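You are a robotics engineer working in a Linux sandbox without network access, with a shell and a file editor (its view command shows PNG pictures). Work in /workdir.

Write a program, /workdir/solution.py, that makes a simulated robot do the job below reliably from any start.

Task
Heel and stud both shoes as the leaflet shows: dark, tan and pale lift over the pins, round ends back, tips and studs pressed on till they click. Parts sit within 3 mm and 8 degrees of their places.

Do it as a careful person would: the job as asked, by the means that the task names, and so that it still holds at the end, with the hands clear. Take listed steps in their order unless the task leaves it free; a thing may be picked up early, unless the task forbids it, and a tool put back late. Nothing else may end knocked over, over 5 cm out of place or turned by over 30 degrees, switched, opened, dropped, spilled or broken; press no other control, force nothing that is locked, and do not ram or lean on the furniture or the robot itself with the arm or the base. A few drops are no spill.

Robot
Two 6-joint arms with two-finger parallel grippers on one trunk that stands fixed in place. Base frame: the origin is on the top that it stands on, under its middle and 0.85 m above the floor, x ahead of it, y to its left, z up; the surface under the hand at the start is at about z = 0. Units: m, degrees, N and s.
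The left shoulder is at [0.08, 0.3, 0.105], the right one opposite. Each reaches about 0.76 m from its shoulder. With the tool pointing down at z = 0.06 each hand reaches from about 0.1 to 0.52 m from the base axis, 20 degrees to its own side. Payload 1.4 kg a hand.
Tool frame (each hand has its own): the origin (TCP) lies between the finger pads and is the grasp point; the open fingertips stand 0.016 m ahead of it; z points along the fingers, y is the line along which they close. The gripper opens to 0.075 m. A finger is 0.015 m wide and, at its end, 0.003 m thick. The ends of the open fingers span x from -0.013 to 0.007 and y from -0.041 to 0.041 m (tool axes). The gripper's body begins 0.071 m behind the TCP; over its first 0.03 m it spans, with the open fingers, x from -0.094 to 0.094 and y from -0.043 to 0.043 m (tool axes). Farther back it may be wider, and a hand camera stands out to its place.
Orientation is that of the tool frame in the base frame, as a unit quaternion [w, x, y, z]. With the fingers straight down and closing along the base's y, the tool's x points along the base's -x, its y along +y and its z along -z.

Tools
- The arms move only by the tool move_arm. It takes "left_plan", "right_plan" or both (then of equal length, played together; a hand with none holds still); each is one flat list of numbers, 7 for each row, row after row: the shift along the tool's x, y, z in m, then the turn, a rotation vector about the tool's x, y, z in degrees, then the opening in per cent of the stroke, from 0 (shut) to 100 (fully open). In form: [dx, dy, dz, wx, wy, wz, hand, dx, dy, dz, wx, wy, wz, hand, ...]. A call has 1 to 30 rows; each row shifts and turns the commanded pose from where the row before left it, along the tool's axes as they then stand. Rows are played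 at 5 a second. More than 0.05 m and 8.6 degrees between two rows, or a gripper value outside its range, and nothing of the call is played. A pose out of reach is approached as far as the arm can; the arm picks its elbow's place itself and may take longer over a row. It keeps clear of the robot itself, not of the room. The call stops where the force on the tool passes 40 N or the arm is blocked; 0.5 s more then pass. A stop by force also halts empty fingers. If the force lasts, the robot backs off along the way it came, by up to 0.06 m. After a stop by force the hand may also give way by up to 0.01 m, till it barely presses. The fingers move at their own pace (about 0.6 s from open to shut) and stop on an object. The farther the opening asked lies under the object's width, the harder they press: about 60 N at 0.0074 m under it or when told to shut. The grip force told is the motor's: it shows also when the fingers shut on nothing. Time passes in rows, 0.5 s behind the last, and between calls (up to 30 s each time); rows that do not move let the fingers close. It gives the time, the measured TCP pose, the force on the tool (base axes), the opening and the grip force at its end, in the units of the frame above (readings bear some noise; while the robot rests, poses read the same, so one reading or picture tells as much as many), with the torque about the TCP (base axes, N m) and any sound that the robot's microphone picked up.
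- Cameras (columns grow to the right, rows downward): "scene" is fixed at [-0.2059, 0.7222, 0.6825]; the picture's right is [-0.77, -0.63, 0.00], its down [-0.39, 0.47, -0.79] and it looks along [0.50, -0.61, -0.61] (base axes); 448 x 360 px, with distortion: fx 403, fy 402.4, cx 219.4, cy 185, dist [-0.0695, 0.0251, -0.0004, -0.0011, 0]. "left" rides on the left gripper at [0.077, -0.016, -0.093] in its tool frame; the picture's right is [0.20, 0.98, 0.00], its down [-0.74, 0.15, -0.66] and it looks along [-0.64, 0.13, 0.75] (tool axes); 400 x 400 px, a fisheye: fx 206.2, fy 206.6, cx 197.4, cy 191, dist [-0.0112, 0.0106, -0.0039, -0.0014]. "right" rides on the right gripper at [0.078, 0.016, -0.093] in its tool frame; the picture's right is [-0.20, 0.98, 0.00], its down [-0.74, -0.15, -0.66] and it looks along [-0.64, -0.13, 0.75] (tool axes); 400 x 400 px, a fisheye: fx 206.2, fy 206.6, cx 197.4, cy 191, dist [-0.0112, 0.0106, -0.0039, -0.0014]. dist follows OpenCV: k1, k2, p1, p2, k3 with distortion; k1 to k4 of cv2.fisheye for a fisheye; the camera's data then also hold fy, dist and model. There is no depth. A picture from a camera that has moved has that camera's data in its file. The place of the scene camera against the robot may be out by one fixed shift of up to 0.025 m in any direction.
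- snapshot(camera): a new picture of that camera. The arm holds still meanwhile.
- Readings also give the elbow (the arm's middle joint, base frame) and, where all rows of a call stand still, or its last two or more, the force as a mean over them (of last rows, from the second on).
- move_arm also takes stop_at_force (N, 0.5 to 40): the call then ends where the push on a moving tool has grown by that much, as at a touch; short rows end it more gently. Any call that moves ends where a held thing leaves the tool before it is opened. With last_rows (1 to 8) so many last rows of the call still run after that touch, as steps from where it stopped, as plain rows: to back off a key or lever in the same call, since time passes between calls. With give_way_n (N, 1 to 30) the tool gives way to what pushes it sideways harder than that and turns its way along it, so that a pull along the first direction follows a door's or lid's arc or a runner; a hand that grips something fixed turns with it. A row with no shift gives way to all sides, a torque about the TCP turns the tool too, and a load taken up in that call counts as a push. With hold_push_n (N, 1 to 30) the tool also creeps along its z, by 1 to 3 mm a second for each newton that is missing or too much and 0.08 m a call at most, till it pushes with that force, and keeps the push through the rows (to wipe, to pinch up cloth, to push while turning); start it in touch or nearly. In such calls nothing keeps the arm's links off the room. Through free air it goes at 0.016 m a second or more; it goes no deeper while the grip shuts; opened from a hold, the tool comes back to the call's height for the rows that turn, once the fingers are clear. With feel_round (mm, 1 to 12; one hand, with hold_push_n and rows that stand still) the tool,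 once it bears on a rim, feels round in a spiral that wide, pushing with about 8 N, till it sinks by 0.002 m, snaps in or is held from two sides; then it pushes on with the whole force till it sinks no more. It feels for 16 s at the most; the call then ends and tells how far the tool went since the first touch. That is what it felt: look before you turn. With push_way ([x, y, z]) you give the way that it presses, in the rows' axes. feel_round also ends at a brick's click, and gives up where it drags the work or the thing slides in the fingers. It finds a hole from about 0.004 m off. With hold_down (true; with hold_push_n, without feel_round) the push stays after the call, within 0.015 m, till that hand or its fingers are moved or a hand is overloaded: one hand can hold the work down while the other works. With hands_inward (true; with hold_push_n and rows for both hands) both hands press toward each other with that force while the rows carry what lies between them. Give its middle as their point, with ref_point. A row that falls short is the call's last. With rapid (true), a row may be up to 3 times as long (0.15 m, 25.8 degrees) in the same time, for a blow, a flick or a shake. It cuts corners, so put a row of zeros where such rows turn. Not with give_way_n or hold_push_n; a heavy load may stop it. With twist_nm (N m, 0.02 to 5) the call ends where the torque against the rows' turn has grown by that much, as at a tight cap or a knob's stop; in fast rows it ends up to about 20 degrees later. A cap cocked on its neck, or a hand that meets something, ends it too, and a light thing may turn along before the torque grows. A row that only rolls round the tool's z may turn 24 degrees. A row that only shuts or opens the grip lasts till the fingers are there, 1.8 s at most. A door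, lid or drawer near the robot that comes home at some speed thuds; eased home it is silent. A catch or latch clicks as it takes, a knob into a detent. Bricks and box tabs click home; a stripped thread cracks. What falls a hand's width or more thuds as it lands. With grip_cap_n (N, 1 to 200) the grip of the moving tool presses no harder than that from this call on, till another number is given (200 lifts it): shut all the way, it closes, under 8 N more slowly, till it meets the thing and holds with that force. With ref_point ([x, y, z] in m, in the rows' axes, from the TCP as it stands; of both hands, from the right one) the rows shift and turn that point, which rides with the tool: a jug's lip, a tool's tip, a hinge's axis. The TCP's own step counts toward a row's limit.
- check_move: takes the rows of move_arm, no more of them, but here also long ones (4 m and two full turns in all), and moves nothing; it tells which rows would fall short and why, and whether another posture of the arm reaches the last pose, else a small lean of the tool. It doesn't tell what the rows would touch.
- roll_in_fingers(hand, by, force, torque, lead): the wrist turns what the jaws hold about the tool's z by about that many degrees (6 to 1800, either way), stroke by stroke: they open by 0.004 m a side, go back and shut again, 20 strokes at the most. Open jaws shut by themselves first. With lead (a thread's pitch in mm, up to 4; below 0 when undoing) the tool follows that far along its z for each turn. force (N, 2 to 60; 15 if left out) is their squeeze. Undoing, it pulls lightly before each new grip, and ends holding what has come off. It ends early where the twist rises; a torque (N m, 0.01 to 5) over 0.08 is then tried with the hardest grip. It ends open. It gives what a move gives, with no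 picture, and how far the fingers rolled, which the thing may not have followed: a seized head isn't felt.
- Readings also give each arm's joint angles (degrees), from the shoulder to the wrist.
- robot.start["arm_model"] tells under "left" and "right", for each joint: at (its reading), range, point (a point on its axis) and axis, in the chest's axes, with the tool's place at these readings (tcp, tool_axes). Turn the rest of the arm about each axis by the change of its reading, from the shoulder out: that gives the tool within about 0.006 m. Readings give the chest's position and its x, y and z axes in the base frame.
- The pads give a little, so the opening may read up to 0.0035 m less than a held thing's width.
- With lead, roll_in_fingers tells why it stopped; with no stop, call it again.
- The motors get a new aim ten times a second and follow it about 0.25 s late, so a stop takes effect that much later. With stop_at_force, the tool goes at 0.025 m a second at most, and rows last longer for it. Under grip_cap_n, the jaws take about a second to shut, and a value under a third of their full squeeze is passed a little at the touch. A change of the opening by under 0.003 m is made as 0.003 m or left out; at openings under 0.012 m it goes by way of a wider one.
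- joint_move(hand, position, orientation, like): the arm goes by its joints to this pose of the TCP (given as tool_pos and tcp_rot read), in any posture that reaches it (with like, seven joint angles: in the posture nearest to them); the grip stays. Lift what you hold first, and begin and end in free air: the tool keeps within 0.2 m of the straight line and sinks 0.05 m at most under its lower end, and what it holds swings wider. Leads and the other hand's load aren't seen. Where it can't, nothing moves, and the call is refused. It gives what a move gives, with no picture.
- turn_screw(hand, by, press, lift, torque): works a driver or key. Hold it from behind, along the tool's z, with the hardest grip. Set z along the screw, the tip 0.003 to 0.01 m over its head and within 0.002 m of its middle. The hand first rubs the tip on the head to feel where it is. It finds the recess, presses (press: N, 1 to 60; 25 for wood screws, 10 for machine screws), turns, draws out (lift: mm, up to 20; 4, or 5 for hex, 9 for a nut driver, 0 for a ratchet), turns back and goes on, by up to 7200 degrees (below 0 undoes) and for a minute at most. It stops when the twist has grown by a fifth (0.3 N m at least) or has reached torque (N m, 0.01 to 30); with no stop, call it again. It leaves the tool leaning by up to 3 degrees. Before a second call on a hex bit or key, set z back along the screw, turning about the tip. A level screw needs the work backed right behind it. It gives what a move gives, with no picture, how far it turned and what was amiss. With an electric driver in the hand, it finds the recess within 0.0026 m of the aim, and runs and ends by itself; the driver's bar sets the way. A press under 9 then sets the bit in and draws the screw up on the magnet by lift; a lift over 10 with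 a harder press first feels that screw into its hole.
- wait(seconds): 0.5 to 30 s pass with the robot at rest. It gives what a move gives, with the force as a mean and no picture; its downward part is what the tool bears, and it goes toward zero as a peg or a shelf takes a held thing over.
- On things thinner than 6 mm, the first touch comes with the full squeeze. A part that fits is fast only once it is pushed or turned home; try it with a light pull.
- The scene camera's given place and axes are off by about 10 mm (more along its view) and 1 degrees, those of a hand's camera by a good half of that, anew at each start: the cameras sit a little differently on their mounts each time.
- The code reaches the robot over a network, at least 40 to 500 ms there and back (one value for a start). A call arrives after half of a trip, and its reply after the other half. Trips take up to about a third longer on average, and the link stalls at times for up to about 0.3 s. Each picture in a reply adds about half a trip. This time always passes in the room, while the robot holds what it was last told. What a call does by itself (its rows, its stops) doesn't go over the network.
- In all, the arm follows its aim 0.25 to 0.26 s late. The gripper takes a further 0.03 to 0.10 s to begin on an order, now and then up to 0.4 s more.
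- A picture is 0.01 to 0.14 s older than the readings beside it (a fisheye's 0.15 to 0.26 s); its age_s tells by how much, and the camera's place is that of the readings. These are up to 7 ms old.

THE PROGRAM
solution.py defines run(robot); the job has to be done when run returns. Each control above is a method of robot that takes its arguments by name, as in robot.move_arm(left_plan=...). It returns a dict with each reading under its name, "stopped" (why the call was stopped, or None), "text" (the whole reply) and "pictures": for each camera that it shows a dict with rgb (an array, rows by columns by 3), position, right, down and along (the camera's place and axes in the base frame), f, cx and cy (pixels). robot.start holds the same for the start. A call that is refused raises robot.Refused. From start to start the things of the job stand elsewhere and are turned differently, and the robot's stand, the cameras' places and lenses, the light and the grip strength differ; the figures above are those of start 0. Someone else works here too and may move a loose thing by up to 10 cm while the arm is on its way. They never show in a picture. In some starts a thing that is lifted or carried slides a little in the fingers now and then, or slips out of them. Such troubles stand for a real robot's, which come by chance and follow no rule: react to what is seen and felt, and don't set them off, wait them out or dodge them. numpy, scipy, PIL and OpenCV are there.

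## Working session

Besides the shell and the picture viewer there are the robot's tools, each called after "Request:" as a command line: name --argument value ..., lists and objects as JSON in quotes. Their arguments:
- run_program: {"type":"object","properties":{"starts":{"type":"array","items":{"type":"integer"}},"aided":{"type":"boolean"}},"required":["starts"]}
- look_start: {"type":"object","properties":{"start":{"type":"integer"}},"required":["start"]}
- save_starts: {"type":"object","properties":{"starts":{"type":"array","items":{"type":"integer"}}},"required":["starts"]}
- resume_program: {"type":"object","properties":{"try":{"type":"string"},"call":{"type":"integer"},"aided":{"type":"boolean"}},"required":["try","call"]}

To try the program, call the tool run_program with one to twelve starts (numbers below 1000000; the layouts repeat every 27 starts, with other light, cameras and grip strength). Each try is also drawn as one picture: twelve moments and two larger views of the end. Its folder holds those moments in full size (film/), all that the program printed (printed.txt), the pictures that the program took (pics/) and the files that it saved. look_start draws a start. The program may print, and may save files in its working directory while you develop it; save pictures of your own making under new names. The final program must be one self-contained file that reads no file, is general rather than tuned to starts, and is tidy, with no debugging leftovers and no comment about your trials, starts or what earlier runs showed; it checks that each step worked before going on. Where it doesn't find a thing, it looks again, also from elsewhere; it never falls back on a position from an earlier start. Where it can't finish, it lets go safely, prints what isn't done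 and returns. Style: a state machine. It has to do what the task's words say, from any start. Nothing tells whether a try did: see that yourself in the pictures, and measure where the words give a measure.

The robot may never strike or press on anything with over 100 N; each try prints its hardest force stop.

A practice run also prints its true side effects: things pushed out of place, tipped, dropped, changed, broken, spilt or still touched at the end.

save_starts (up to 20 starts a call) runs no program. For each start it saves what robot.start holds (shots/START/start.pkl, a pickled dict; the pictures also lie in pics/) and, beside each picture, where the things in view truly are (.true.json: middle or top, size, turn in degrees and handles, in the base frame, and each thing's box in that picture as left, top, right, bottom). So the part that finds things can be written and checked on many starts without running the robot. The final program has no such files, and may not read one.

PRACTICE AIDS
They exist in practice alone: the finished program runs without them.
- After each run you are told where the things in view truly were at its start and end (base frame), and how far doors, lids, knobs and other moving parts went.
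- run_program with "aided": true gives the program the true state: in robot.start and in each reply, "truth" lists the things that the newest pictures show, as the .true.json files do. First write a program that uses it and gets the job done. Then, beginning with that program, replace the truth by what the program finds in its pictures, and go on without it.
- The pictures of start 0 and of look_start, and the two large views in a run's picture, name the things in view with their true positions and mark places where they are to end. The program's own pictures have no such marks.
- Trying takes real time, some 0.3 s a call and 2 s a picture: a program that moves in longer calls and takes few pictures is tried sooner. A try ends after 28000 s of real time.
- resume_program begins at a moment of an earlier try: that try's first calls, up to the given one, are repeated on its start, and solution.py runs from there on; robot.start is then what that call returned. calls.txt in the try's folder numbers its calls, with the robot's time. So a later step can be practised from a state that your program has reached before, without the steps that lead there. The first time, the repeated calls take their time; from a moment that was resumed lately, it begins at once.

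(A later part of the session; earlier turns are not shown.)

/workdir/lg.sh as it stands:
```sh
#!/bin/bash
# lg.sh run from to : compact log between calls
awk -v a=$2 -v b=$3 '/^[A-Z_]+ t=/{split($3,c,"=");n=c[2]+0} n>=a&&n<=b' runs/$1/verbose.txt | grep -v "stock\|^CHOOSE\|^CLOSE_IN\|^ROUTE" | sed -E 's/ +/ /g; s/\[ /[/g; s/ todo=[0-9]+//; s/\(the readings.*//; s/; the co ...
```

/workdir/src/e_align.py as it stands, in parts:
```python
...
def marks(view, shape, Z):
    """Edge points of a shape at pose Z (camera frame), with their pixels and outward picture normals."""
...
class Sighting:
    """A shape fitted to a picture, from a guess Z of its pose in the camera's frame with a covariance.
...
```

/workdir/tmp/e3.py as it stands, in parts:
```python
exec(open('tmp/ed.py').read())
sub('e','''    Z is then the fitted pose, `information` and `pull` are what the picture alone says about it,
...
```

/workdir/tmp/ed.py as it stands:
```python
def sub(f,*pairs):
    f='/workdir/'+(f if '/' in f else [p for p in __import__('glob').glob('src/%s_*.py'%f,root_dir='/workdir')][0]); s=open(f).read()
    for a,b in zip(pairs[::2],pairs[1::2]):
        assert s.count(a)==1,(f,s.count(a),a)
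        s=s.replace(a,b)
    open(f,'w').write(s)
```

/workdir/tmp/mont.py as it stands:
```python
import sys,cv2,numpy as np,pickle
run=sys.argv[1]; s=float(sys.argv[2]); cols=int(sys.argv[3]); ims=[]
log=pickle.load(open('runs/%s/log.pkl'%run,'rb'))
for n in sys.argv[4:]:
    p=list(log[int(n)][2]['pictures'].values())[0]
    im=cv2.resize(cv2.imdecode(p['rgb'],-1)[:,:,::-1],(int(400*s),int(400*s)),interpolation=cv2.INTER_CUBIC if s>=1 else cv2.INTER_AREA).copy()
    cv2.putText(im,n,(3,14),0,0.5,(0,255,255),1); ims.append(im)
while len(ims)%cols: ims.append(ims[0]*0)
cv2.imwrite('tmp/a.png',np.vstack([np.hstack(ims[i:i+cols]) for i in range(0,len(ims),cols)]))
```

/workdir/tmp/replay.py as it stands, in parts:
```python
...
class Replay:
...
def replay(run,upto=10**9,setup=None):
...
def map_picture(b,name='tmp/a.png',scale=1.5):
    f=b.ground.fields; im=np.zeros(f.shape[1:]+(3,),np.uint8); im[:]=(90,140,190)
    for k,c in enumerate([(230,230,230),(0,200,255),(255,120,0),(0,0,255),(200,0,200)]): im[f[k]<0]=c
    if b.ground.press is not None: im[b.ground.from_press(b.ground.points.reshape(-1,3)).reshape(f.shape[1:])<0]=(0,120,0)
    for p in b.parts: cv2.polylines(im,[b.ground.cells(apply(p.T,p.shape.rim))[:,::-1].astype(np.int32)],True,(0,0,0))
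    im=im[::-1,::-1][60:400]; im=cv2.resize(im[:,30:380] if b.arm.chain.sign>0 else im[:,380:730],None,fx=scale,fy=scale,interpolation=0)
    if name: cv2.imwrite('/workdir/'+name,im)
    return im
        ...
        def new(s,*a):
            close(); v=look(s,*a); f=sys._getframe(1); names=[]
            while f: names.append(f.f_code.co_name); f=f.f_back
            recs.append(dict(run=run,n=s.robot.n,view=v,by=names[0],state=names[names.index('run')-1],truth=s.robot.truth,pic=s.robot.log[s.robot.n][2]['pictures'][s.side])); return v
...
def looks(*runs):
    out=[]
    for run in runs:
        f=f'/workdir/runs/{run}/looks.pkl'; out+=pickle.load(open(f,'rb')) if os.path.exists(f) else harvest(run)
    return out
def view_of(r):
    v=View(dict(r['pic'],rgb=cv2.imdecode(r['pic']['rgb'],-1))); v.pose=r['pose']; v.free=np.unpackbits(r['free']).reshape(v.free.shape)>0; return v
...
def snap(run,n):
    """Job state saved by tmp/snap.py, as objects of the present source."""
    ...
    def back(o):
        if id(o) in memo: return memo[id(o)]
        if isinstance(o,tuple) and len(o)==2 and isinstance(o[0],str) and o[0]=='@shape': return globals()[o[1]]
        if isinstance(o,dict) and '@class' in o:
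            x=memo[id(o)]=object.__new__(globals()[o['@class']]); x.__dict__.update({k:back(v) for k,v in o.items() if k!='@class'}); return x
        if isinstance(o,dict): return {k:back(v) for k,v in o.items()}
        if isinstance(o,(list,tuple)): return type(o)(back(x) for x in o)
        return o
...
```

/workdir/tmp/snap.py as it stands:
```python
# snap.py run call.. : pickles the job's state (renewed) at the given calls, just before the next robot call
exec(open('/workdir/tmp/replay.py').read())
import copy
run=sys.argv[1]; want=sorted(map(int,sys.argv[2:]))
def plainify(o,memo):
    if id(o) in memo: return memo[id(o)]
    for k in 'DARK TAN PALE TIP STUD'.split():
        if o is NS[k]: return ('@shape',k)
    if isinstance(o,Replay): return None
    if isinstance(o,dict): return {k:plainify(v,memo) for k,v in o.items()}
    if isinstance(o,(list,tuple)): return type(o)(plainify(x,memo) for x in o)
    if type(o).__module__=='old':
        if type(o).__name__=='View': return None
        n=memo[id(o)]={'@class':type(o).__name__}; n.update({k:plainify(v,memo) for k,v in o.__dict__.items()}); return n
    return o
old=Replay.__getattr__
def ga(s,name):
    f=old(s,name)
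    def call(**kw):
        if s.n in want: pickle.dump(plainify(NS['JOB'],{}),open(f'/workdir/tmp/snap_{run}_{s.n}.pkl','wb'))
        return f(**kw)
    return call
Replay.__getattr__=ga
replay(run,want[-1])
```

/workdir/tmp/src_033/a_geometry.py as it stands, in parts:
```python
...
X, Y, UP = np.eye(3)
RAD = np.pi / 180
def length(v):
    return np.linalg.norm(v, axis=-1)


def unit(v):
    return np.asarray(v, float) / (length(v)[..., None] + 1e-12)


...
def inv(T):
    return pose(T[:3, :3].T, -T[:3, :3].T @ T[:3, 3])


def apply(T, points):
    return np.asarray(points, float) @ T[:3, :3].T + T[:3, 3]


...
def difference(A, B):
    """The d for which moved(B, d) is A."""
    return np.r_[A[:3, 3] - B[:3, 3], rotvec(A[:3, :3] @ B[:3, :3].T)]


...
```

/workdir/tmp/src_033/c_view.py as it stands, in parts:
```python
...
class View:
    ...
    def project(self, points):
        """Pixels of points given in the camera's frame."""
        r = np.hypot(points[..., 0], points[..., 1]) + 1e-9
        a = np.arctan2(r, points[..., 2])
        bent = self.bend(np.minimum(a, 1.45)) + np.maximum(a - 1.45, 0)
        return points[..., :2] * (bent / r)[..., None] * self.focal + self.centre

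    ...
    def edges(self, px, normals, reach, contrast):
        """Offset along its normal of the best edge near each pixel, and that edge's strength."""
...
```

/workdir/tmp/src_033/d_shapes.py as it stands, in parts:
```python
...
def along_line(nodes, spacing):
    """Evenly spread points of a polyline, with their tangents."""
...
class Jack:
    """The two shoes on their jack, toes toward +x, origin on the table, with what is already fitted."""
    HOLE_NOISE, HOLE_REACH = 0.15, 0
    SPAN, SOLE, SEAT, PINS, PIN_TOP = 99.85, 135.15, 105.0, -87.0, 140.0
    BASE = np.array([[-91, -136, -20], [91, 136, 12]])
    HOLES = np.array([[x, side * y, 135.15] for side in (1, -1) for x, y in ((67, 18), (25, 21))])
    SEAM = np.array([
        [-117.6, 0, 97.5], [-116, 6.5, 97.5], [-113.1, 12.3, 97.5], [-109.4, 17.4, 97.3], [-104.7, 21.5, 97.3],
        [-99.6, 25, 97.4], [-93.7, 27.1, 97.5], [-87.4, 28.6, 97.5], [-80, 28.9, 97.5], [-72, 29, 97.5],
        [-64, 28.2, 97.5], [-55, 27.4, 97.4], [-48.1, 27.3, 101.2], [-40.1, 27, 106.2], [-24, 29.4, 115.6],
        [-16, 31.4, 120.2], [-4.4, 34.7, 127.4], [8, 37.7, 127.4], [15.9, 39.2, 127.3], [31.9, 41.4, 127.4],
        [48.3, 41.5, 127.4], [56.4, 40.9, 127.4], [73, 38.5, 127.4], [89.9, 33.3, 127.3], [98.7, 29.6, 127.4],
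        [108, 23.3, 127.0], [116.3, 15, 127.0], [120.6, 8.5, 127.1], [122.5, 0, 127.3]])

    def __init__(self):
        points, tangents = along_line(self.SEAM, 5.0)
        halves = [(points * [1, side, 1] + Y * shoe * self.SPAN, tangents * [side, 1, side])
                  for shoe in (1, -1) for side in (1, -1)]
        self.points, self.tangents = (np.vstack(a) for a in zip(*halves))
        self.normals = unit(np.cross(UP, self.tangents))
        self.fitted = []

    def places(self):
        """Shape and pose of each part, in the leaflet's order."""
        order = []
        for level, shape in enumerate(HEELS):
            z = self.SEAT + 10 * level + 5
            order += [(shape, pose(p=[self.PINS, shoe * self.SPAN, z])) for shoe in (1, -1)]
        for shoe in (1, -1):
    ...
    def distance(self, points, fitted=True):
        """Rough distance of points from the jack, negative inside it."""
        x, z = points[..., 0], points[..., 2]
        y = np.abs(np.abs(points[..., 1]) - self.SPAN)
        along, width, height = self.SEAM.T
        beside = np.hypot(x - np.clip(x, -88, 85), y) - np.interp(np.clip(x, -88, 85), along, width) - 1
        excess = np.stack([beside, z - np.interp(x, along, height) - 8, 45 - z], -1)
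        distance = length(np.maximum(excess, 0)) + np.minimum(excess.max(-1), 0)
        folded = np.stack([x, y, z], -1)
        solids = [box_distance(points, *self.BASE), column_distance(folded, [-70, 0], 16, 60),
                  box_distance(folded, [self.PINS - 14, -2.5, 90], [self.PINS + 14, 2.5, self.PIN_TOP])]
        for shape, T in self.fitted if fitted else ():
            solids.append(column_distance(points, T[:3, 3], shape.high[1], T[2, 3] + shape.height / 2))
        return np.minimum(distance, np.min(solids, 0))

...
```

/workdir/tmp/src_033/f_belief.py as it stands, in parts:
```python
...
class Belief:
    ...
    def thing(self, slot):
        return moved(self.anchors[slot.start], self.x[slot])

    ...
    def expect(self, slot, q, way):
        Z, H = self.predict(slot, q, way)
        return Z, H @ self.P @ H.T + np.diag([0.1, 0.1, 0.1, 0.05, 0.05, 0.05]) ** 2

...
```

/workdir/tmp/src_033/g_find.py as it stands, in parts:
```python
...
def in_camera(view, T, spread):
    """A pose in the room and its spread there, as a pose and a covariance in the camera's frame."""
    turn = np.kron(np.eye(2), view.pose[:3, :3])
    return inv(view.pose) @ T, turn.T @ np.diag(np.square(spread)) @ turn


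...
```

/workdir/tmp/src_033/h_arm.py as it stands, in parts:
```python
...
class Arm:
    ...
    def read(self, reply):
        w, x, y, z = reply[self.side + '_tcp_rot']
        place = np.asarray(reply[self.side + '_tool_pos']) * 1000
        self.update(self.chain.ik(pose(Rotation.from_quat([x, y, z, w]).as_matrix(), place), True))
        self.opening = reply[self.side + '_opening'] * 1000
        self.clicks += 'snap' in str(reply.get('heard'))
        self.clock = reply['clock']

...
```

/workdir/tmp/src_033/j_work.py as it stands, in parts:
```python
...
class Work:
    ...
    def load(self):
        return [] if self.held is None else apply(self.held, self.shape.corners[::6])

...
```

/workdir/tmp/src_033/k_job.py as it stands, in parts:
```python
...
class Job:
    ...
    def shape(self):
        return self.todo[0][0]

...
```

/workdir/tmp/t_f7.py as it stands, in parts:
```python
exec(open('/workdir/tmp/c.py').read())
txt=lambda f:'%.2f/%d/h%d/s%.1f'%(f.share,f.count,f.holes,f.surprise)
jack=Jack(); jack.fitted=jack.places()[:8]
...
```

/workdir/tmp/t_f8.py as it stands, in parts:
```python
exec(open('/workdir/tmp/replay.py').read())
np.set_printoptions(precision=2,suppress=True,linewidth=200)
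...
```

View /workdir/tmp/a.png

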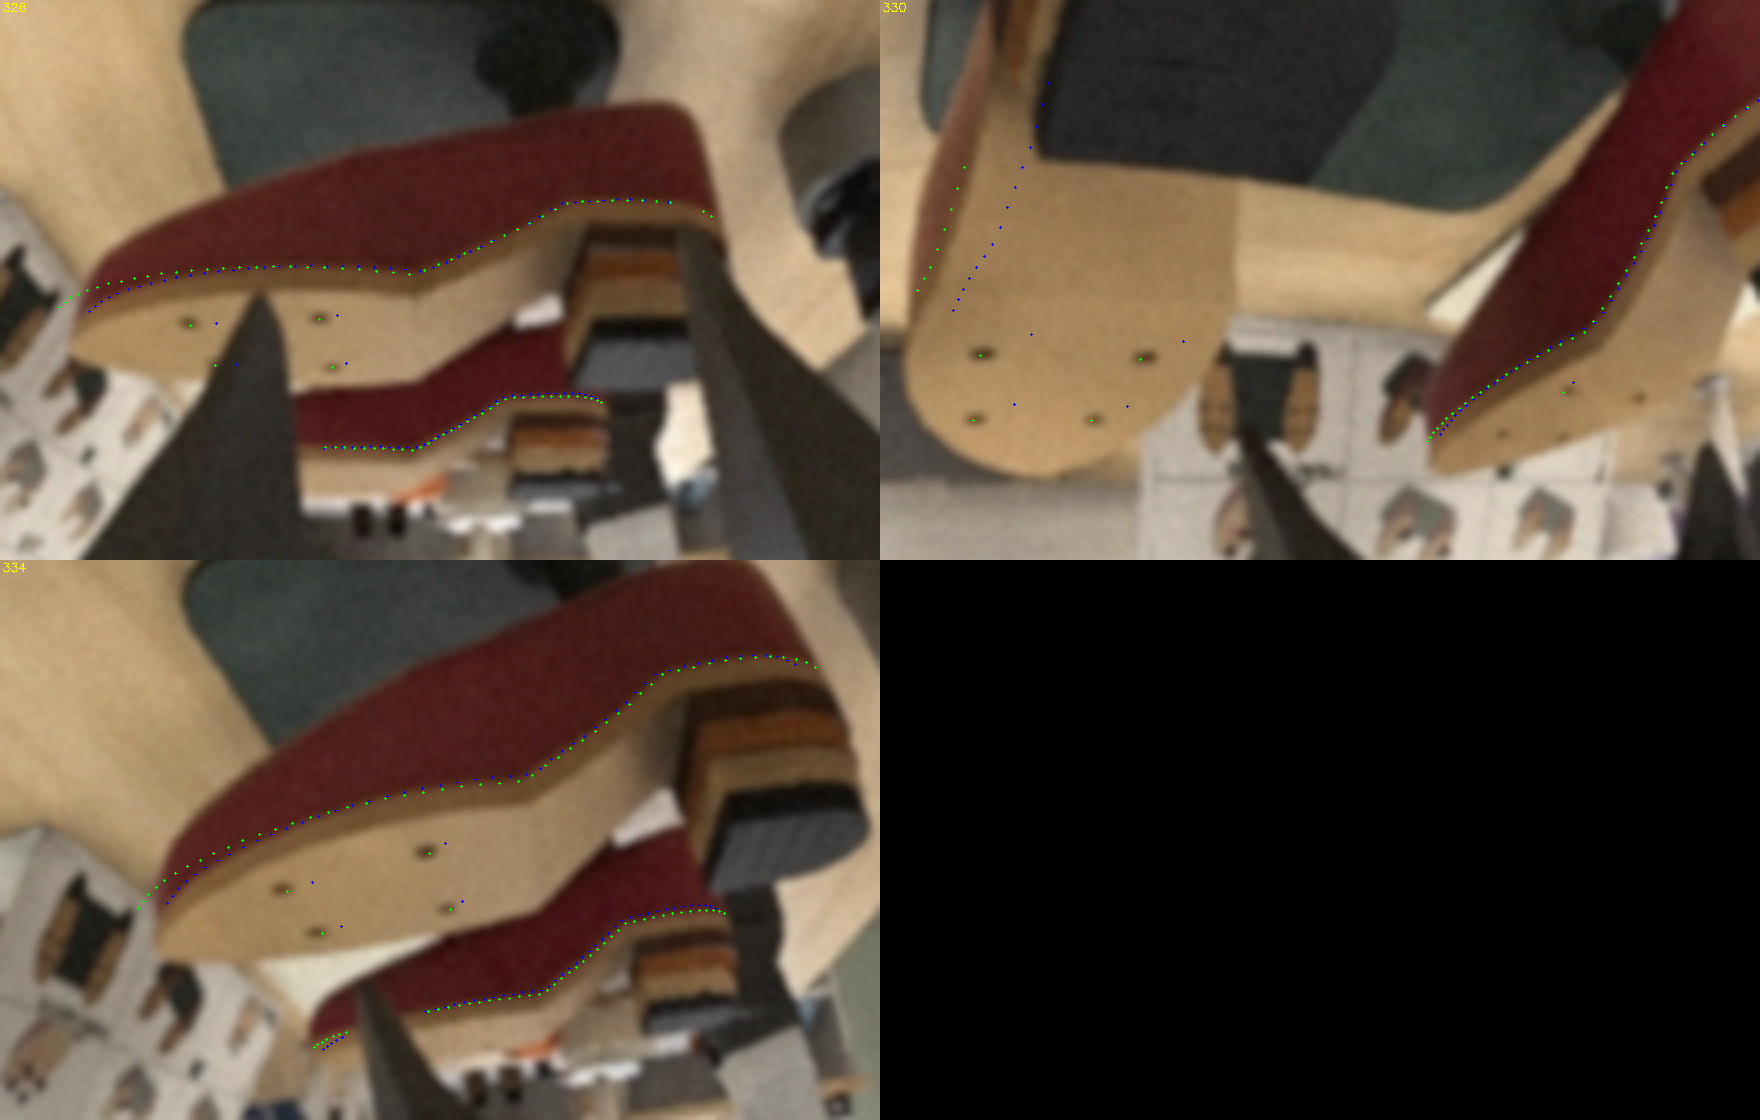

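```bash
cd /workdir && cat > tmp/t_s1.py <<'EOF'
exec(open('/workdir/tmp/replay.py').read())
R=[]
for run in sorted(os.path.basename(os.path.dirname(f)) for f in glob.glob('runs/*/looks.pkl')):
    L=looks(run); c=[r for r in L if r['state'] in('calibrate','inspect') and r['by']=='sight_jack' or r['state']=='calibrate']
    c+=[r for r in L if r['state'] in('carry','verify')][::3]
    R+=[{k:r[k] for k in('run','n','pic','pose','free','J','todo','side','state')} for r in c]
pickle.dump(R,open('tmp/jackviews.pkl','wb')); print(len(R))
EOF
python3 tmp/t_s1.py; cat > tmp/t_s2.py <<'EOF'
exec(open('/workdir/tmp/replay.py').read())
np.set_printoptions(precision=1,suppress=True,linewidth=220)
R=pickle.load(open('tmp/jackviews.pkl','rb')); jack=Jack(); n=len(jack.points)//4
res={k:[[] for _ in range(n)] for k in range(4)}
for r in R:
    if length(r['J'][:3,3])<10: continue
    v=view_of(r); jack.fitted=jack.places()[:16-r['todo']]
    f=Sighting(v,jack,*in_camera(v,r['J'],[2,2,2,.5,.5,.5]))
    if f.holes<3 or f.share<.6: continue
    eye=inv(f.Z)[:3,3]; pts,_,_=jack.edges(eye)
    P,px,nr=marks(v,jack,f.Z); off,st=v.edges(px,nr,7,jack.contrast)
    idx=cKDTree(jack.points).query(apply(inv(f.Z),P))[1]
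    for i,o,s,p in zip(idx,off,st,P): res[i//n][i%n].append(o*length(p)/206 if s>0 else np.nan)
print(jack.points[:n:3,0])
for k,name in enumerate(['left outer','left inner','right inner','right outer']):
    print(name); print(np.array([np.nanmedian(a) if len(a)>5 else np.nan for a in res[k]])[::3]); print(np.array([len(a) for a in res[k]])[::3]); print(np.array([np.isfinite(a).mean() if a else 0 for a in res[k]])[::3])
EOF
time python3 tmp/t_s2.py 2>&1 | grep -v Warn
```

```text
633
  print(name); print(np.array([np.nanmedian(a) if len(a)>5 else np.nan for a in res[k]])[::3]); print(np.array([len(a) for a in res[k]])[::3]); print(np.array([np.isfinite(a).mean() if a else 0 for a in res[k]])[::3])
[-117.  -110.5  -98.9  -84.3  -69.2  -54.3  -41.3  -28.4  -15.5   -2.8   11.9   26.8   41.8   56.9   71.8   86.3  100.2  112.   120.9]
left outer
[ nan  0.2 -0.1  0.  -0.   0.  -0.  -0.  -0.1 -0.2 -0.2  0.5  1.7  3.2  5.2  nan  nan  nan  nan]
[  3  82 121 121 121 121 121 123 134 144 140 132 123  75  61  32   0   0   0]
[1.  1.  0.9 1.  1.  1.  1.  1.  1.  1.  0.9 0.9 0.4 0.5 0.3 0.  0.  0.  0. ]
left inner
[ nan  1.3  0.2  0.  -0.   0.1 -0.1 -0.1 -0.1 -0.2 -0.1 -0.1 -0.1 -0.  -0.1 -0.1 -0.2  0.5  nan]
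[  3  52  62  84  93 122 130 155 158 161 162 160 124 109 107  96  62  52   0]
[1.  0.3 0.9 0.9 0.9 1.  1.  1.  1.  1.  0.8 0.8 0.9 0.8 0.8 0.7 1.  0.  0. ]
right inner
[ 0.4  0.1 -0.1  0.   0.   0.1 -0.1 -0.1 -0.  -0.1 -0.1 -0.   0.2  0.  -0.1 -0.1  0.3  0.9  nan]
[ 10 220 247 254 261 261 262 261 236 180 174 174 168  86  84  64  79  15   0]
[0.8 0.7 1.  1.  1.  1.  1.  1.  1.  1.  1.  1.  0.9 0.7 0.6 1.  0.9 0.2 0. ]
right outer
[ nan -0.1 -0.3 -0.  -0.1  0.1  0.  -0.1 -0.1 -0.2 -0.1  0.4  1.5  3.1  5.   5.5  8.1  nan  nan]
[ 5 21 41 41 41 41 42 46 65 67 69 67 61 42 41 41 12  4  0]
[1.  0.5 0.9 1.  1.  1.  1.  1.  0.8 0.9 0.9 0.7 0.7 1.  0.8 0.3 0.1 0.  0. ]
real	0m21.314s
user	0m20.121s
sys	0m0.776s
```

```bash
cd /workdir && cat > tmp/t_s3.py <<'EOF'
exec(open('/workdir/tmp/replay.py').read())
np.set_printoptions(precision=1,suppress=True,linewidth=220)
R=pickle.load(open('tmp/jackviews.pkl','rb'))
V=[(view_of(r),r) for r in R if length(r['J'][:3,3])>10]
# forefoot outline by angle about (50,0): positive angles = outer side
ang=np.arange(-130,131,10.); S=Jack.SEAM[Jack.SEAM[:,0]>0]
a0=np.arctan2(S[:,1],S[:,0]-50)/RAD; rad=np.interp(abs(ang),a0[::-1],np.hypot(S[:,0]-50,S[:,1])[::-1])
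rad-=np.interp(ang,[-10,0,20,45,90,120,130],[0,2,8,7,3,.6,0])
def make(rad):
    fore=np.c_[50+rad*np.cos(ang*RAD),rad*np.sin(ang*RAD),np.full(len(ang),127.4)]
    back=Jack.SEAM[Jack.SEAM[:,0]<10]; loop=np.vstack([back*[1,-1,1],fore,back[::-1]])[::-1]
    j=Jack(); p,t=along_line(loop,5.0)
    j.points=np.vstack([p*[1,s,1]+Y*s*Jack.SPAN for s in(1,-1)]); j.tangents=np.vstack([t*[s,1,s] for s in (1,-1)]); j.normals=unit(np.cross(UP,j.tangents)); return j,fore
for it,reach in enumerate((6,4,3,2.5)):
    jack,fore=make(rad); D=[]; sh=[]
    for v,r in V:
        jack.fitted=jack.places()[:16-r['todo']]
        f=Sighting(v,jack,*in_camera(v,r['J'],[2,2,2,.5,.5,.5])); sh.append(f.share)
        if f.holes<2 or f.share<.6: continue
        P,px,nr=marks(v,jack,f.Z); off,st=v.edges(px,nr,reach,jack.contrast); Q=apply(inv(f.Z),P); s=np.sign(Q[:,1])
        loc=np.c_[Q[:,0]-50,(Q[:,1]-s*Jack.SPAN)*s]; a=np.arctan2(loc[:,1],loc[:,0])/RAD
        out=unit(np.c_[loc[:,0],loc[:,1]*s,0*s]); g=((v.project(apply(f.Z,Q+.1*out))-px)*nr).sum(1)/.1
        ok=(st>0)&(abs(a)<135); D.append(np.c_[a,off,g,s][ok])
    D=np.vstack(D); k=np.round(D[:,0]/10).astype(int)+13; new=np.zeros(len(ang)); cnt=np.zeros(len(ang)); both=np.zeros((2,len(ang)))
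    for i in range(len(ang)):
        d=D[(k==i)&(abs(D[:,2])>.25)]; cnt[i]=len(d)
        if len(d)>8: new[i]=np.median(d[:,1]/d[:,2])
        for m,s in enumerate((1,-1)): e=d[d[:,3]==s]; both[m,i]=np.median(e[:,1]/e[:,2]) if len(e)>8 else np.nan
    good=cnt>8; rad+=np.interp(ang,ang[good],new[good]); print('share %.3f'%np.mean(sh),new)
print(cnt.astype(int)); print(both); print(make(rad)[1][:,:2].round(1).tolist())
EOF
time python3 tmp/t_s3.py 2>&1 | grep -v Warn
```

```text
share 0.885 [-0.1 -0.5 -0.3 -0.5  0.1  0.  -0.2  0.  -0.5  0.1  0.1 -1.5  0.   0.   0.  -4.1 -3.1 -2.3 -1.6 -0.4 -0.5  0.1  0.3 -0.5 -0.4 -0.7 -0.3]
share 0.899 [ 0.  -0.1 -0.  -0.2 -0.  -0.1 -0.2  0.  -0.1  0.1  0.1 -0.2  0.   0.   0.  -0.5 -0.3 -0.1 -0.1 -0.  -0.3 -0.1 -0.1 -0.2 -0.2 -0.   0. ]
share 0.900 [ 0.  -0.   0.  -0.1 -0.  -0.  -0.1  0.   0.   0.   0.  -0.1  0.   0.   0.  -0.2 -0.1 -0.1 -0.  -0.1 -0.1 -0.1 -0.1 -0.1 -0.  -0.  -0. ]
share 0.900 [ 0.  -0.   0.  -0.  -0.  -0.  -0.   0.  -0.   0.   0.  -0.1  0.   0.   0.  -0.1 -0.  -0.  -0.  -0.  -0.  -0.  -0.  -0.  -0.  -0.   0. ]
[492 250 478 415 147 252 114 213 101 220 138  63   1   0   4  39  57 108  67  81 184  99 100 228 149 360 426]
[[ 0.1  0.1  0.2  0.1  0.1  0.1  0.   0.1 -0.1 -0.1  0.6 -0.2  nan  nan  nan  nan  nan -0.   0.   0.  -0.   0.   0.  -0.  -0.1 -0.1  0. ]
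 [-0.1 -0.1 -0.1 -0.3 -0.2 -0.1 -0.1 -0.1 -0.   0.  -0.3  1.3  nan  nan  nan -0.1 -0.  -0.  -0.  -0.1 -0.1 -0.  -0.1 -0.1  0.   0.1 -0. ]]
[[16.9, -39.5], [26.4, -40.8], [34.9, -41.6], [42.7, -41.4], [50.0, -41.6], [57.2, -40.8], [64.6, -40.1], [72.4, -38.8], [80.6, -36.4], [90.0, -33.5], [100.2, -29.0], [108.0, -21.1], [115.8, -11.6], [117.1, 0.0], [109.4, 10.5], [97.7, 17.4], [90.3, 23.3], [82.4, 27.2], [75.6, 30.6], [69.3, 33.4], [62.8, 35.1], [56.5, 37.0], [50.0, 38.6], [43.1, 39.2], [35.4, 40.0], [26.8, 40.2], [17.0, 39.3]]
real	0m59.218s
user	0m55.472s
sys	0m2.472s
```

```bash
cd /workdir && cat > tmp/e4.py <<'EOF'
exec(open('tmp/ed.py').read())
s=open('src/d_shapes.py').read()
a=s.index('    SEAM = np.array(['); b=s.index('        self.normals = unit(np.cross(UP, self.tangents))')
s=s[:a]+'''    SEAM = np.array([
        [-117.6, 0, 0, 97.5], [-116, 6.5, 6.5, 97.5], [-113.1, 12.3, 12.3, 97.5], [-109.4, 17.4, 17.4, 97.3],
        [-104.7, 21.5, 21.5, 97.3], [-99.6, 25, 25, 97.4], [-93.7, 27.1, 27.1, 97.5], [-87.4, 28.6, 28.6, 97.5],
        [-80, 28.9, 28.9, 97.5], [-72, 29, 29, 97.5], [-64, 28.2, 28.2, 97.5], [-55, 27.4, 27.4, 97.4],
        [-48.1, 27.3, 27.3, 101.2], [-40.1, 27, 27, 106.2], [-24, 29.4, 29.4, 115.6], [-16, 31.4, 31.4, 120.2],
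        [-4.4, 34.7, 34.7, 127.4], [8, 37.7, 37.7, 127.4], [16, 39.3, 39.2, 127.4], [27, 40.9, 40.2, 127.4],
        [36, 41.6, 40, 127.4], [49, 41.5, 38.6, 127.4], [57, 40.9, 36.9, 127.4], [73, 38.6, 31.8, 127.4],
        [90, 33.4, 23.2, 127.4], [99, 29.4, 17, 127.4], [108, 21.4, 10.8, 127.4], [115.5, 12, 2, 127.4]])

    def __init__(self):
        along, inner, outer, height = self.SEAM.T
        points, tangents = along_line(np.vstack([np.c_[along, outer, height], np.c_[along, -inner, height][::-1]]), 5.0)
        self.points = np.vstack([(points + Y * self.SPAN) * [1, shoe, 1] for shoe in (1, -1)])
        self.tangents = np.vstack([tangents * [shoe, 1, shoe] for shoe in (1, -1)])
'''+s[b:]
open('src/d_shapes.py','w').write(s)
sub('d','along, width, height = self.SEAM.T','along, width, _, height = self.SEAM.T',
'''    """The two shoes on their jack, toes toward +x, origin on the table, with what is already fitted."""''',
'''    """The two shoes on their jack, toes toward +x, origin on the table, with what is already fitted.

    SEAM is where the red upper meets the sole: place along the shoe, inner and outer half-width, and height.
    """''')
EOF
python3 tmp/e4.py; cat > tmp/t_s4.py <<'EOF'
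exec(open('/workdir/tmp/c.py').read())
txt=lambda f:'%.2f/%d/h%d/s%.1f'%(f.share,f.count,f.holes,f.surprise)
jack=Jack(); jack.fitted=jack.places()[:8]
n,d,Z,C,q=pickle.load(open('tmp/keep57.pkl','rb'))[0]
v=object.__new__(View); v.__dict__=d
f=Sighting(v,jack,Z,C); print(txt(f),difference(f.Z,Z))
EOF
python3 tmp/t_s4.py; cat > tmp/t_f9.py <<'EOF'
exec(open('/workdir/tmp/replay.py').read())
np.set_printoptions(precision=2,suppress=True,linewidth=200)
def setup(N):
    i0=N['Jack'].__init__
    def init(s): i0(s); j=Jack(); s.points,s.tangents,s.normals=j.points,j.tangents,j.normals
    C=N['Job'].change_over
    def co(s):
        j=Jack(); s.jack.points,s.jack.tangents,s.jack.normals=j.points,j.tangents,j.normals; return C(s)
    N['Job'].change_over=co
    s0=N['Work'].sight
    def sight(s,slot,shape,view,share):
        arm=s.arm; Z,C=s.belief.expect(slot,arm.q,arm.way)
        fit=Sighting(view,shape,Z,C); txt=lambda f:'%.2f/%d/h%d/s%.1f'%(f.share,f.count,f.holes,f.surprise)
        r=s0(s,slot,shape,view,share)
        if slot.start==42 and arm.side=='right': print(arm.robot.n,txt(fit),r,s.belief.x[:6],s.belief.x[30:36],s.belief.thing(slot)[:3,3])
        return r
    N['Work'].sight=sight
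job=replay(sys.argv[1],int(sys.argv[2]),setup)
EOF
python3 tmp/t_f9.py 033_start57 336
```

```text
0.89/75/h2/s2.3 [12.63 -0.29 -2.   -0.31  4.17  2.16]
321 0.52/45/h1/s6.4 False [0. 0. 0. 0. 0. 0.] [ 0.   0.   0.   0.  -0.8  0. ] [223.  90.   0.]
321 0.43/39/h1/s2.5 False [0. 0. 0. 0. 0. 0.] [ 0.   0.   0.   0.  -0.8  0. ] [215.  90.   0.]
321 0.91/87/h4/s3.1 True [-0.09  0.09  0.09 -0.81  1.52 -4.74] [-0.65  1.46 -2.04 -0.11 -1.1  -0.  ] [239.77  56.9    0.  ]
326 0.89/75/h2/s1.5 True [-0.1   0.28  0.06 -0.7   1.17 -4.75] [ 0.37  1.43 -1.83 -0.16 -1.28 -0.  ] [238.41  57.03   0.  ]
330 0.75/45/h4/s1.6 True [-0.11 -0.07  0.03 -0.11  1.34 -4.59] [ 1.43  1.71 -3.39 -0.09 -1.46 -0.  ] [236.15  55.34   0.  ]
diverged at 334 joint_move snapshot
```

```bash
cd /workdir && cp tmp/src_033/e_align.py src/e_align.py && python3 tmp/snap.py 033_start36 704 && python3 tmp/mont.py 033_start36 1.1 3 701 711 722 749 768 790 && cat > tmp/t_m1.py <<'EOF'
exec(open('/workdir/tmp/replay.py').read())
job=snap('033_start36',704); b=job.work.bench; im=map_picture(b,None,2.5); a=cv2.imread('tmp/a.png'); 
im=cv2.resize(im,None,fx=a.shape[0]/im.shape[0],fy=a.shape[0]/im.shape[0],interpolation=0); cv2.imwrite('tmp/a.png',np.hstack([a,im[:,:600]]))
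EOF
python3 tmp/t_m1.py
```

```text
Traceback (most recent call last):
  File "/workdir/tmp/t_m1.py", line 2, in <module>
    job=snap('033_start36',704); b=job.work.bench; im=map_picture(b,None,2.5); a=cv2.imread('tmp/a.png');
  File "<string>", line 101, in snap
  File "<string>", line 97, in back
  File "<string>", line 97, in back
TypeError: object.__new__(Stopped) is not safe, use Stopped.__new__()
```

```bash
cd /workdir && sed -i "s/x=memo\[id(o)\]=object.__new__(globals()\[o\['@class'\]\])/K=globals()[o['@class']]; x=memo[id(o)]=K.__new__(K)/" tmp/replay.py && python3 tmp/t_m1.py
```

```text
(no output)
```

View /workdir/tmp/a.png

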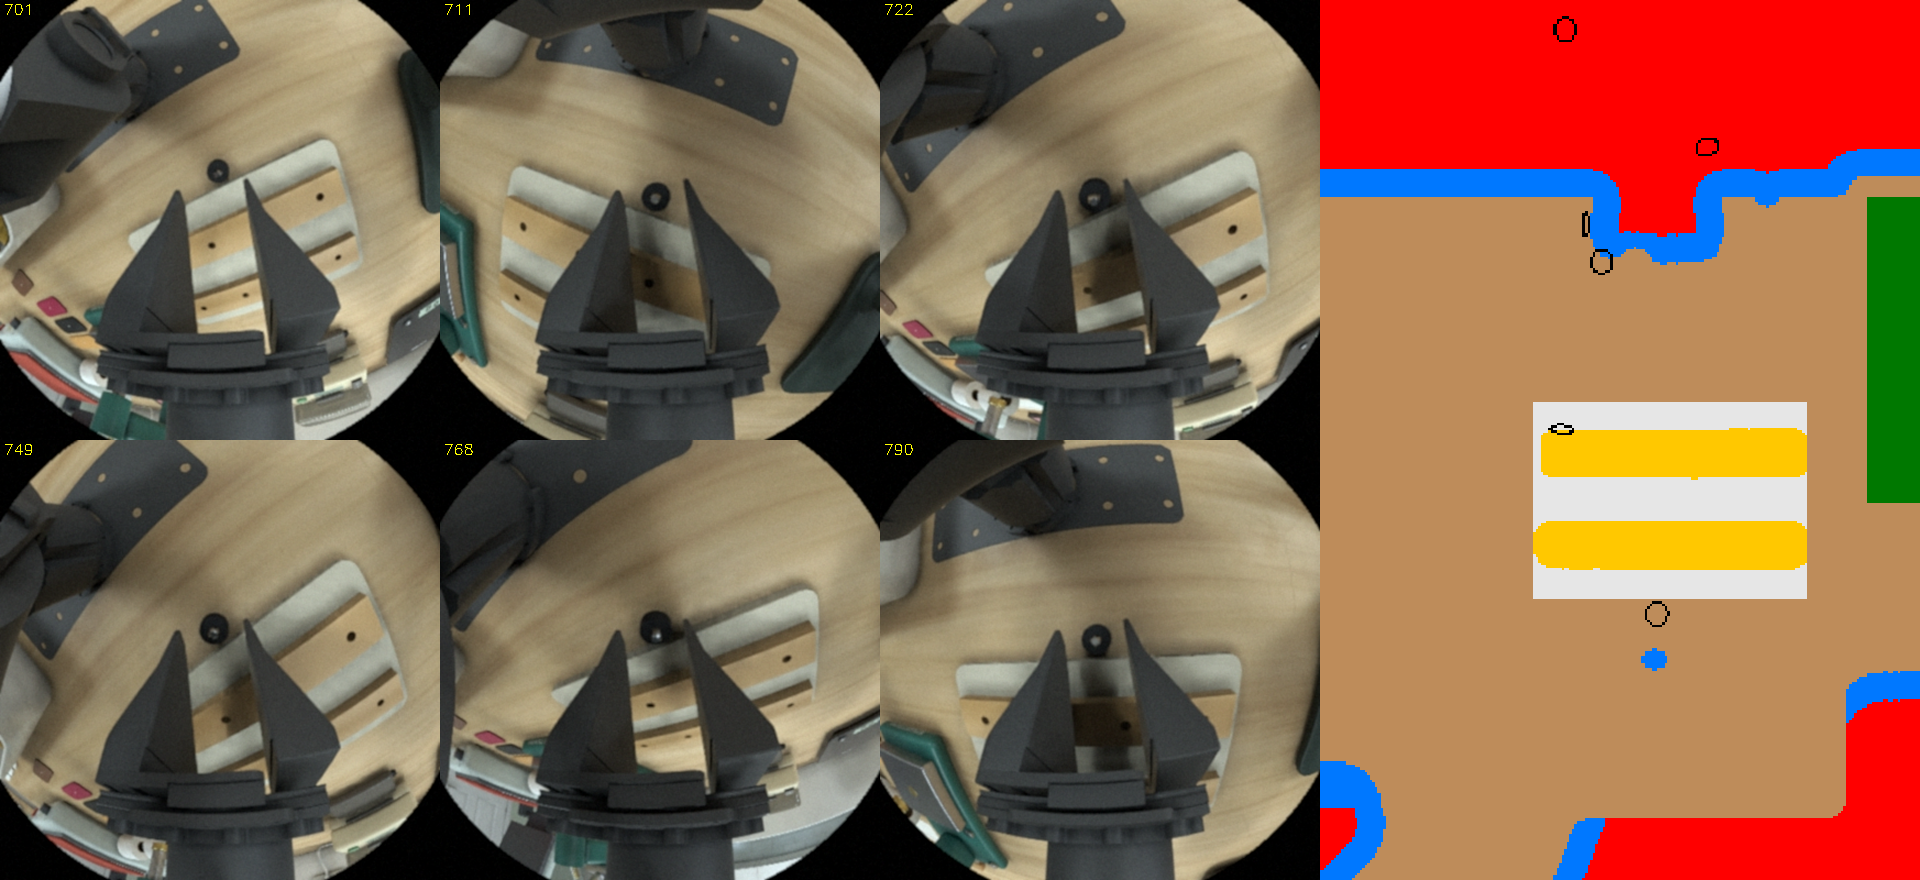

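```bash
cd /workdir && ./lg.sh 033_start133 696 800 140 | grep -v -E "^(SEARCH|REACH)"; ./lg.sh 033_start121 470 482 160;  ./lg.sh 033_start121 549 566 160; ./lg.sh 033_start124 749 780 160
```

```text
ADVANCE t=917 call=696
 plan stud [279.3 -142.4 4.6] 131:318/-30
 locate True o36 #701 [280.3 -142.4 4.8] off [-0.6 1.7 54.1] | err [1.5 -0.1 0.3] tilt 180/180
 locate True o36 #703 [280.5 -142.3 5.8] off [-0.6 -0.3 14.6] | err [1.8 -0. 1.2] tilt 180/180
 settle 5.8 -> 4.6 board 30
BACK_OFF t=931 call=704
 plan stud [280.6 -142.5 4.6] 135:354/-15
 locate True o36 #710 [280.4 -142.2 4.5] off [0.6 -1.1 53.3] | err [1.6 0.1 -0. ] tilt 180/180
 locate True o36 #712 [280.5 -142.1 4.6] off [0.1 -0.5 16.6] | err [1.7 0.2 -0. ] tilt 180/180
 settle 4.6 -> 4.5 board 30
 locate True o31 #714 [280.6 -142.1 4.6] off [0.4 -0.9 3.1] | err [1.8 0.2 -0. ] tilt 180/180
 locate True o34 #716 [280.7 -142. 4.6] off [0.1 -0.9 2.7] | err [1.9 0.3 0. ] tilt 180/180
 locate True o34 #718 [280.7 -142. 4.6] off [0.1 -0.9 2.6] | err [2. 0.3 0. ] tilt 180/180
 locate True o32 #720 [280.7 -142. 4.6] off [0. -0.8 2.7] | err [2. 0.3 0. ] tilt 180/180
GRASP t=950 call=720
 measure True o13 #723 open 15.5 [-1.1 0. 13.9] slant 165
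TURN t=953 call=723
 ways ['103:[261.2 -132.1 18.2] t180', '117:[182.2 -151. 18.2] t180']
 measure True o13 #728 open 15.5 [-1.1 0. 13.9] slant 165
 locate True o34 #732 [259.1 -129.6 4.5] off [-6.1 -3.1 33.7] | err [1.2 0.7 -0.1] tilt 180/180
 plan stud [259.1 -129.6 4.5] 110:330/-30
 locate True o36 #737 [259.5 -130.3 3.5] off [-0.2 1.1 54.9] | err [1.6 -0.1 -1.1] tilt 180/180
 locate True o36 #739 [259.6 -130.2 3.9] off [-0.2 -0.3 17.2] | err [1.7 0.1 -0.7] tilt 180/180
 settle 3.9 -> 4.5 board 42
 locate True o30 #741 [259.5 -130. 4.5] off [-0.7 -0.4 6. ] | err [1.7 0.2 -0. ] tilt 180/180
 locate False o10 #743 [259.5 -130. 4.5] off [-0.4 -0.6 5.8] | err [1.7 0.2 -0. ] tilt 180/180
BACK_OFF t=980 call=743
 plan stud [259.5 -130. 4.5] 130:318/-30
 locate True o36 #749 [259.4 -130. 4.5] off [0.7 0.5 53.6] | err [1.5 0.2 -0. ] tilt 180/180
 locate True o36 #751 [259.7 -130.3 4.6] off [-0.2 -0.7 16.1] | err [1.8 -0.1 0. ] tilt 180/180
 settle 4.6 -> 4.6 board 42
 locate True o26 #753 [259.8 -130.2 4.6] off [0.7 -0.5 6.3] | err [2. 0. -0.] tilt 180/180
 locate True o31 #755 [259.9 -130.1 4.6] off [0.4 -0.1 6.1] | err [2. 0.2 0. ] tilt 180/180
 locate True o30 #757 [259.9 -130.1 4.6] off [0.5 -0.4 6.1] | err [2.1 0.1 0. ] tilt 180/180
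 locate True o31 #759 [259.8 -129.9 4.6] off [0.2 0. 6.1] | err [2. 0.3 0. ] tilt 180/180
BACK_OFF t=1001 call=759
 plan stud [259.8 -129.9 4.6] 134:414/35
 locate True o32 #773 [259.5 -129.2 4.8] off [1.3 -0.3 54. ] | err [1.6 1.1 0.3] tilt 180/180
 locate True o32 #775 [259.5 -129.1 5. ] off [-0.4 -0.8 16.2] | err [1.5 1.2 0.5] tilt 180/180
 settle 5.0 -> 4.8 board 42
 locate True o32 #777 [259.5 -129.2 4.5] off [0.6 1.9 9.8] | err [1.5 1.1 -0. ] tilt 180/180
 locate True o31 #779 [259.5 -129.4 4.3] off [1.8 3.2 8.8] | err [1.5 0.9 -0.2] tilt 180/180
BACK_OFF t=1029 call=780
 plan stud [259.5 -129.4 4.3] 137:270/-30
 locate True o36 #794 [259.2 -130.3 4.4] off [0.8 1.5 55.6] | err [1.2 0. -0.1] tilt 180/180
 locate True o36 #796 [259.2 -130.1 4.4] off [-0.2 0.1 17.4] | err [1.2 0.2 -0.2] tilt 180/180
 settle 4.4 -> 4.5 board 42
 locate True o30 #798 [259. -129.9 4.5] off [0.2 0.1 6. ] | err [1.1 0.4 -0.1] tilt 180/180
 locate True o29 #800 [259. -129.8 4.5] off [0.6 -0.3 5.6] | err [1.1 0.4 -0.1] tilt 180/180
 locate True o30 #802 [259.1 -129.9 4.5] off [0.8 -0.5 5.7] | err [1.1 0.3 -0.1] tilt 180/180
 locate True o27 #804 [259.2 -130. 4.5] off [1. -0.8 5.5] | err [1.2 0.2 -0. ] tilt 180/180
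GRASP t=631 call=470
 RAISE fell short
RECOVER t=635 call=473
 PARK [299.5 -320.1 149. ]
 measure True o15 #478 open 15.6 [2.8 0.2 14.4] slant 34
CARRY t=641 call=478
 measure True o17 #482 open 15.6 [2.6 0.4 14.3] slant 33
 jack True 0.77/24/h4/s1.2 #482 held at [2. 2.6 20.2] | err [0.4 -0.7 -1. ] tilt 16/14
FIT t=648 call=482
 measure True o16 #484 open 15.6 [2.7 0.2 14.3] slant 33
 jack True 0.91/29/h4/s0.5 #484 held at [1.9 1.8 13.5] | err [1.3 -0.5 -0.7] tilt 16/14
 measure True o18 #488 open 16.4 [2.7 0.2 14.3] slant 37
 jack True 0.83/24/h3/s1.9 #488 held at [-0.4 -0.5 0.3] | err [0.5 -0.8 -1. ] tilt 2/3
 thread True [0. 0.] [-0.4 -0.5 0.3] | err [0.5 -0.8 -1. ] tilt 2/3
REACH t=754 call=549
 plan stud [163.5 -169.8 11.5] 1:390/35
 plan stud [163.5 -169.8 11.5] 2:378/35
 locate True o33 #555 [163.3 -171.2 10.5] off [-0.1 0.3 55.1] | err [1.1 0.2 -1.1] tilt 0/0
 locate True o34 #557 [163.1 -171.4 10.8] off [0.6 -0.7 17.2] | err [0.8 -0.1 -0.8] tilt 0/0
 settle 10.8 -> 11.4 board 8
 RAISE fell short
RECOVER t=770 call=559
 PARK [299.7 -321.2 149.4]
REACH t=776 call=563
 plan stud [246.7 -245.1 17. ] 81:3/35
 plan stud [246.7 -245.1 17. ] 89:351/35
 locate True o33 #569 [247. -245.3 17.2] off [0.6 0. 54.5] | err [0.5 1.3 0.1] tilt 90/90
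ADVANCE t=1182 call=749
REACH t=1182 call=749
 plan stud [161.7 -127.5 9.3] 56:37/35
 plan stud [161.7 -127.5 9.3] 56:85/35
 locate True o34 #755 [161.1 -126.9 9.5] off [0.9 -0.7 54.4] | err [0.6 -0.2 -0.2] tilt 42/41
 RAISE fell short
RECOVER t=1193 call=757
 PARK [299.8 -319. 149.5]
REACH t=1200 call=761
 plan stud [167.2 -218.3 4.5] 93:138/-30
 plan stud [167.2 -218.3 4.5] 104:342/-30
 locate True o36 #767 [167.5 -218.8 4.4] off [-0.6 0.2 55.1] | err [2.5 1. -0.3] tilt 180/180
 locate True o36 #769 [167.5 -218.8 4.9] off [-0.8 0. 17.9] | err [2.5 1. 0.2] tilt 180/180
 settle 4.9 -> 4.5 board 22
 locate True o36 #771 [167.6 -219. 4.6] off [-0.3 0. 6.2] | err [2.6 0.8 -0.1] tilt 180/180
 locate True o36 #773 [167.6 -219.2 4.6] off [-3.1 1.1 6.2] | err [2.6 0.6 -0.1] tilt 180/180
 locate True o36 #775 [167.7 -219.4 4.7] off [-5. 1.6 5.8] | err [2.7 0.4 -0. ] tilt 180/180
 locate True o36 #777 [167.7 -219.4 4.7] off [-5.2 1.8 5.8] | err [2.7 0.4 -0. ] tilt 180/180
BACK_OFF t=1222 call=777
REACH t=1224 call=778
 plan stud [161.1 -126.9 9.5] 57:37/35
 plan stud [161.1 -126.9 9.5] 81:85/35
 locate True o35 #784 [161.8 -127.3 9.4] off [-0.2 0.3 54.6] | err [1.5 -0.6 -0.4] tilt 42/41
```

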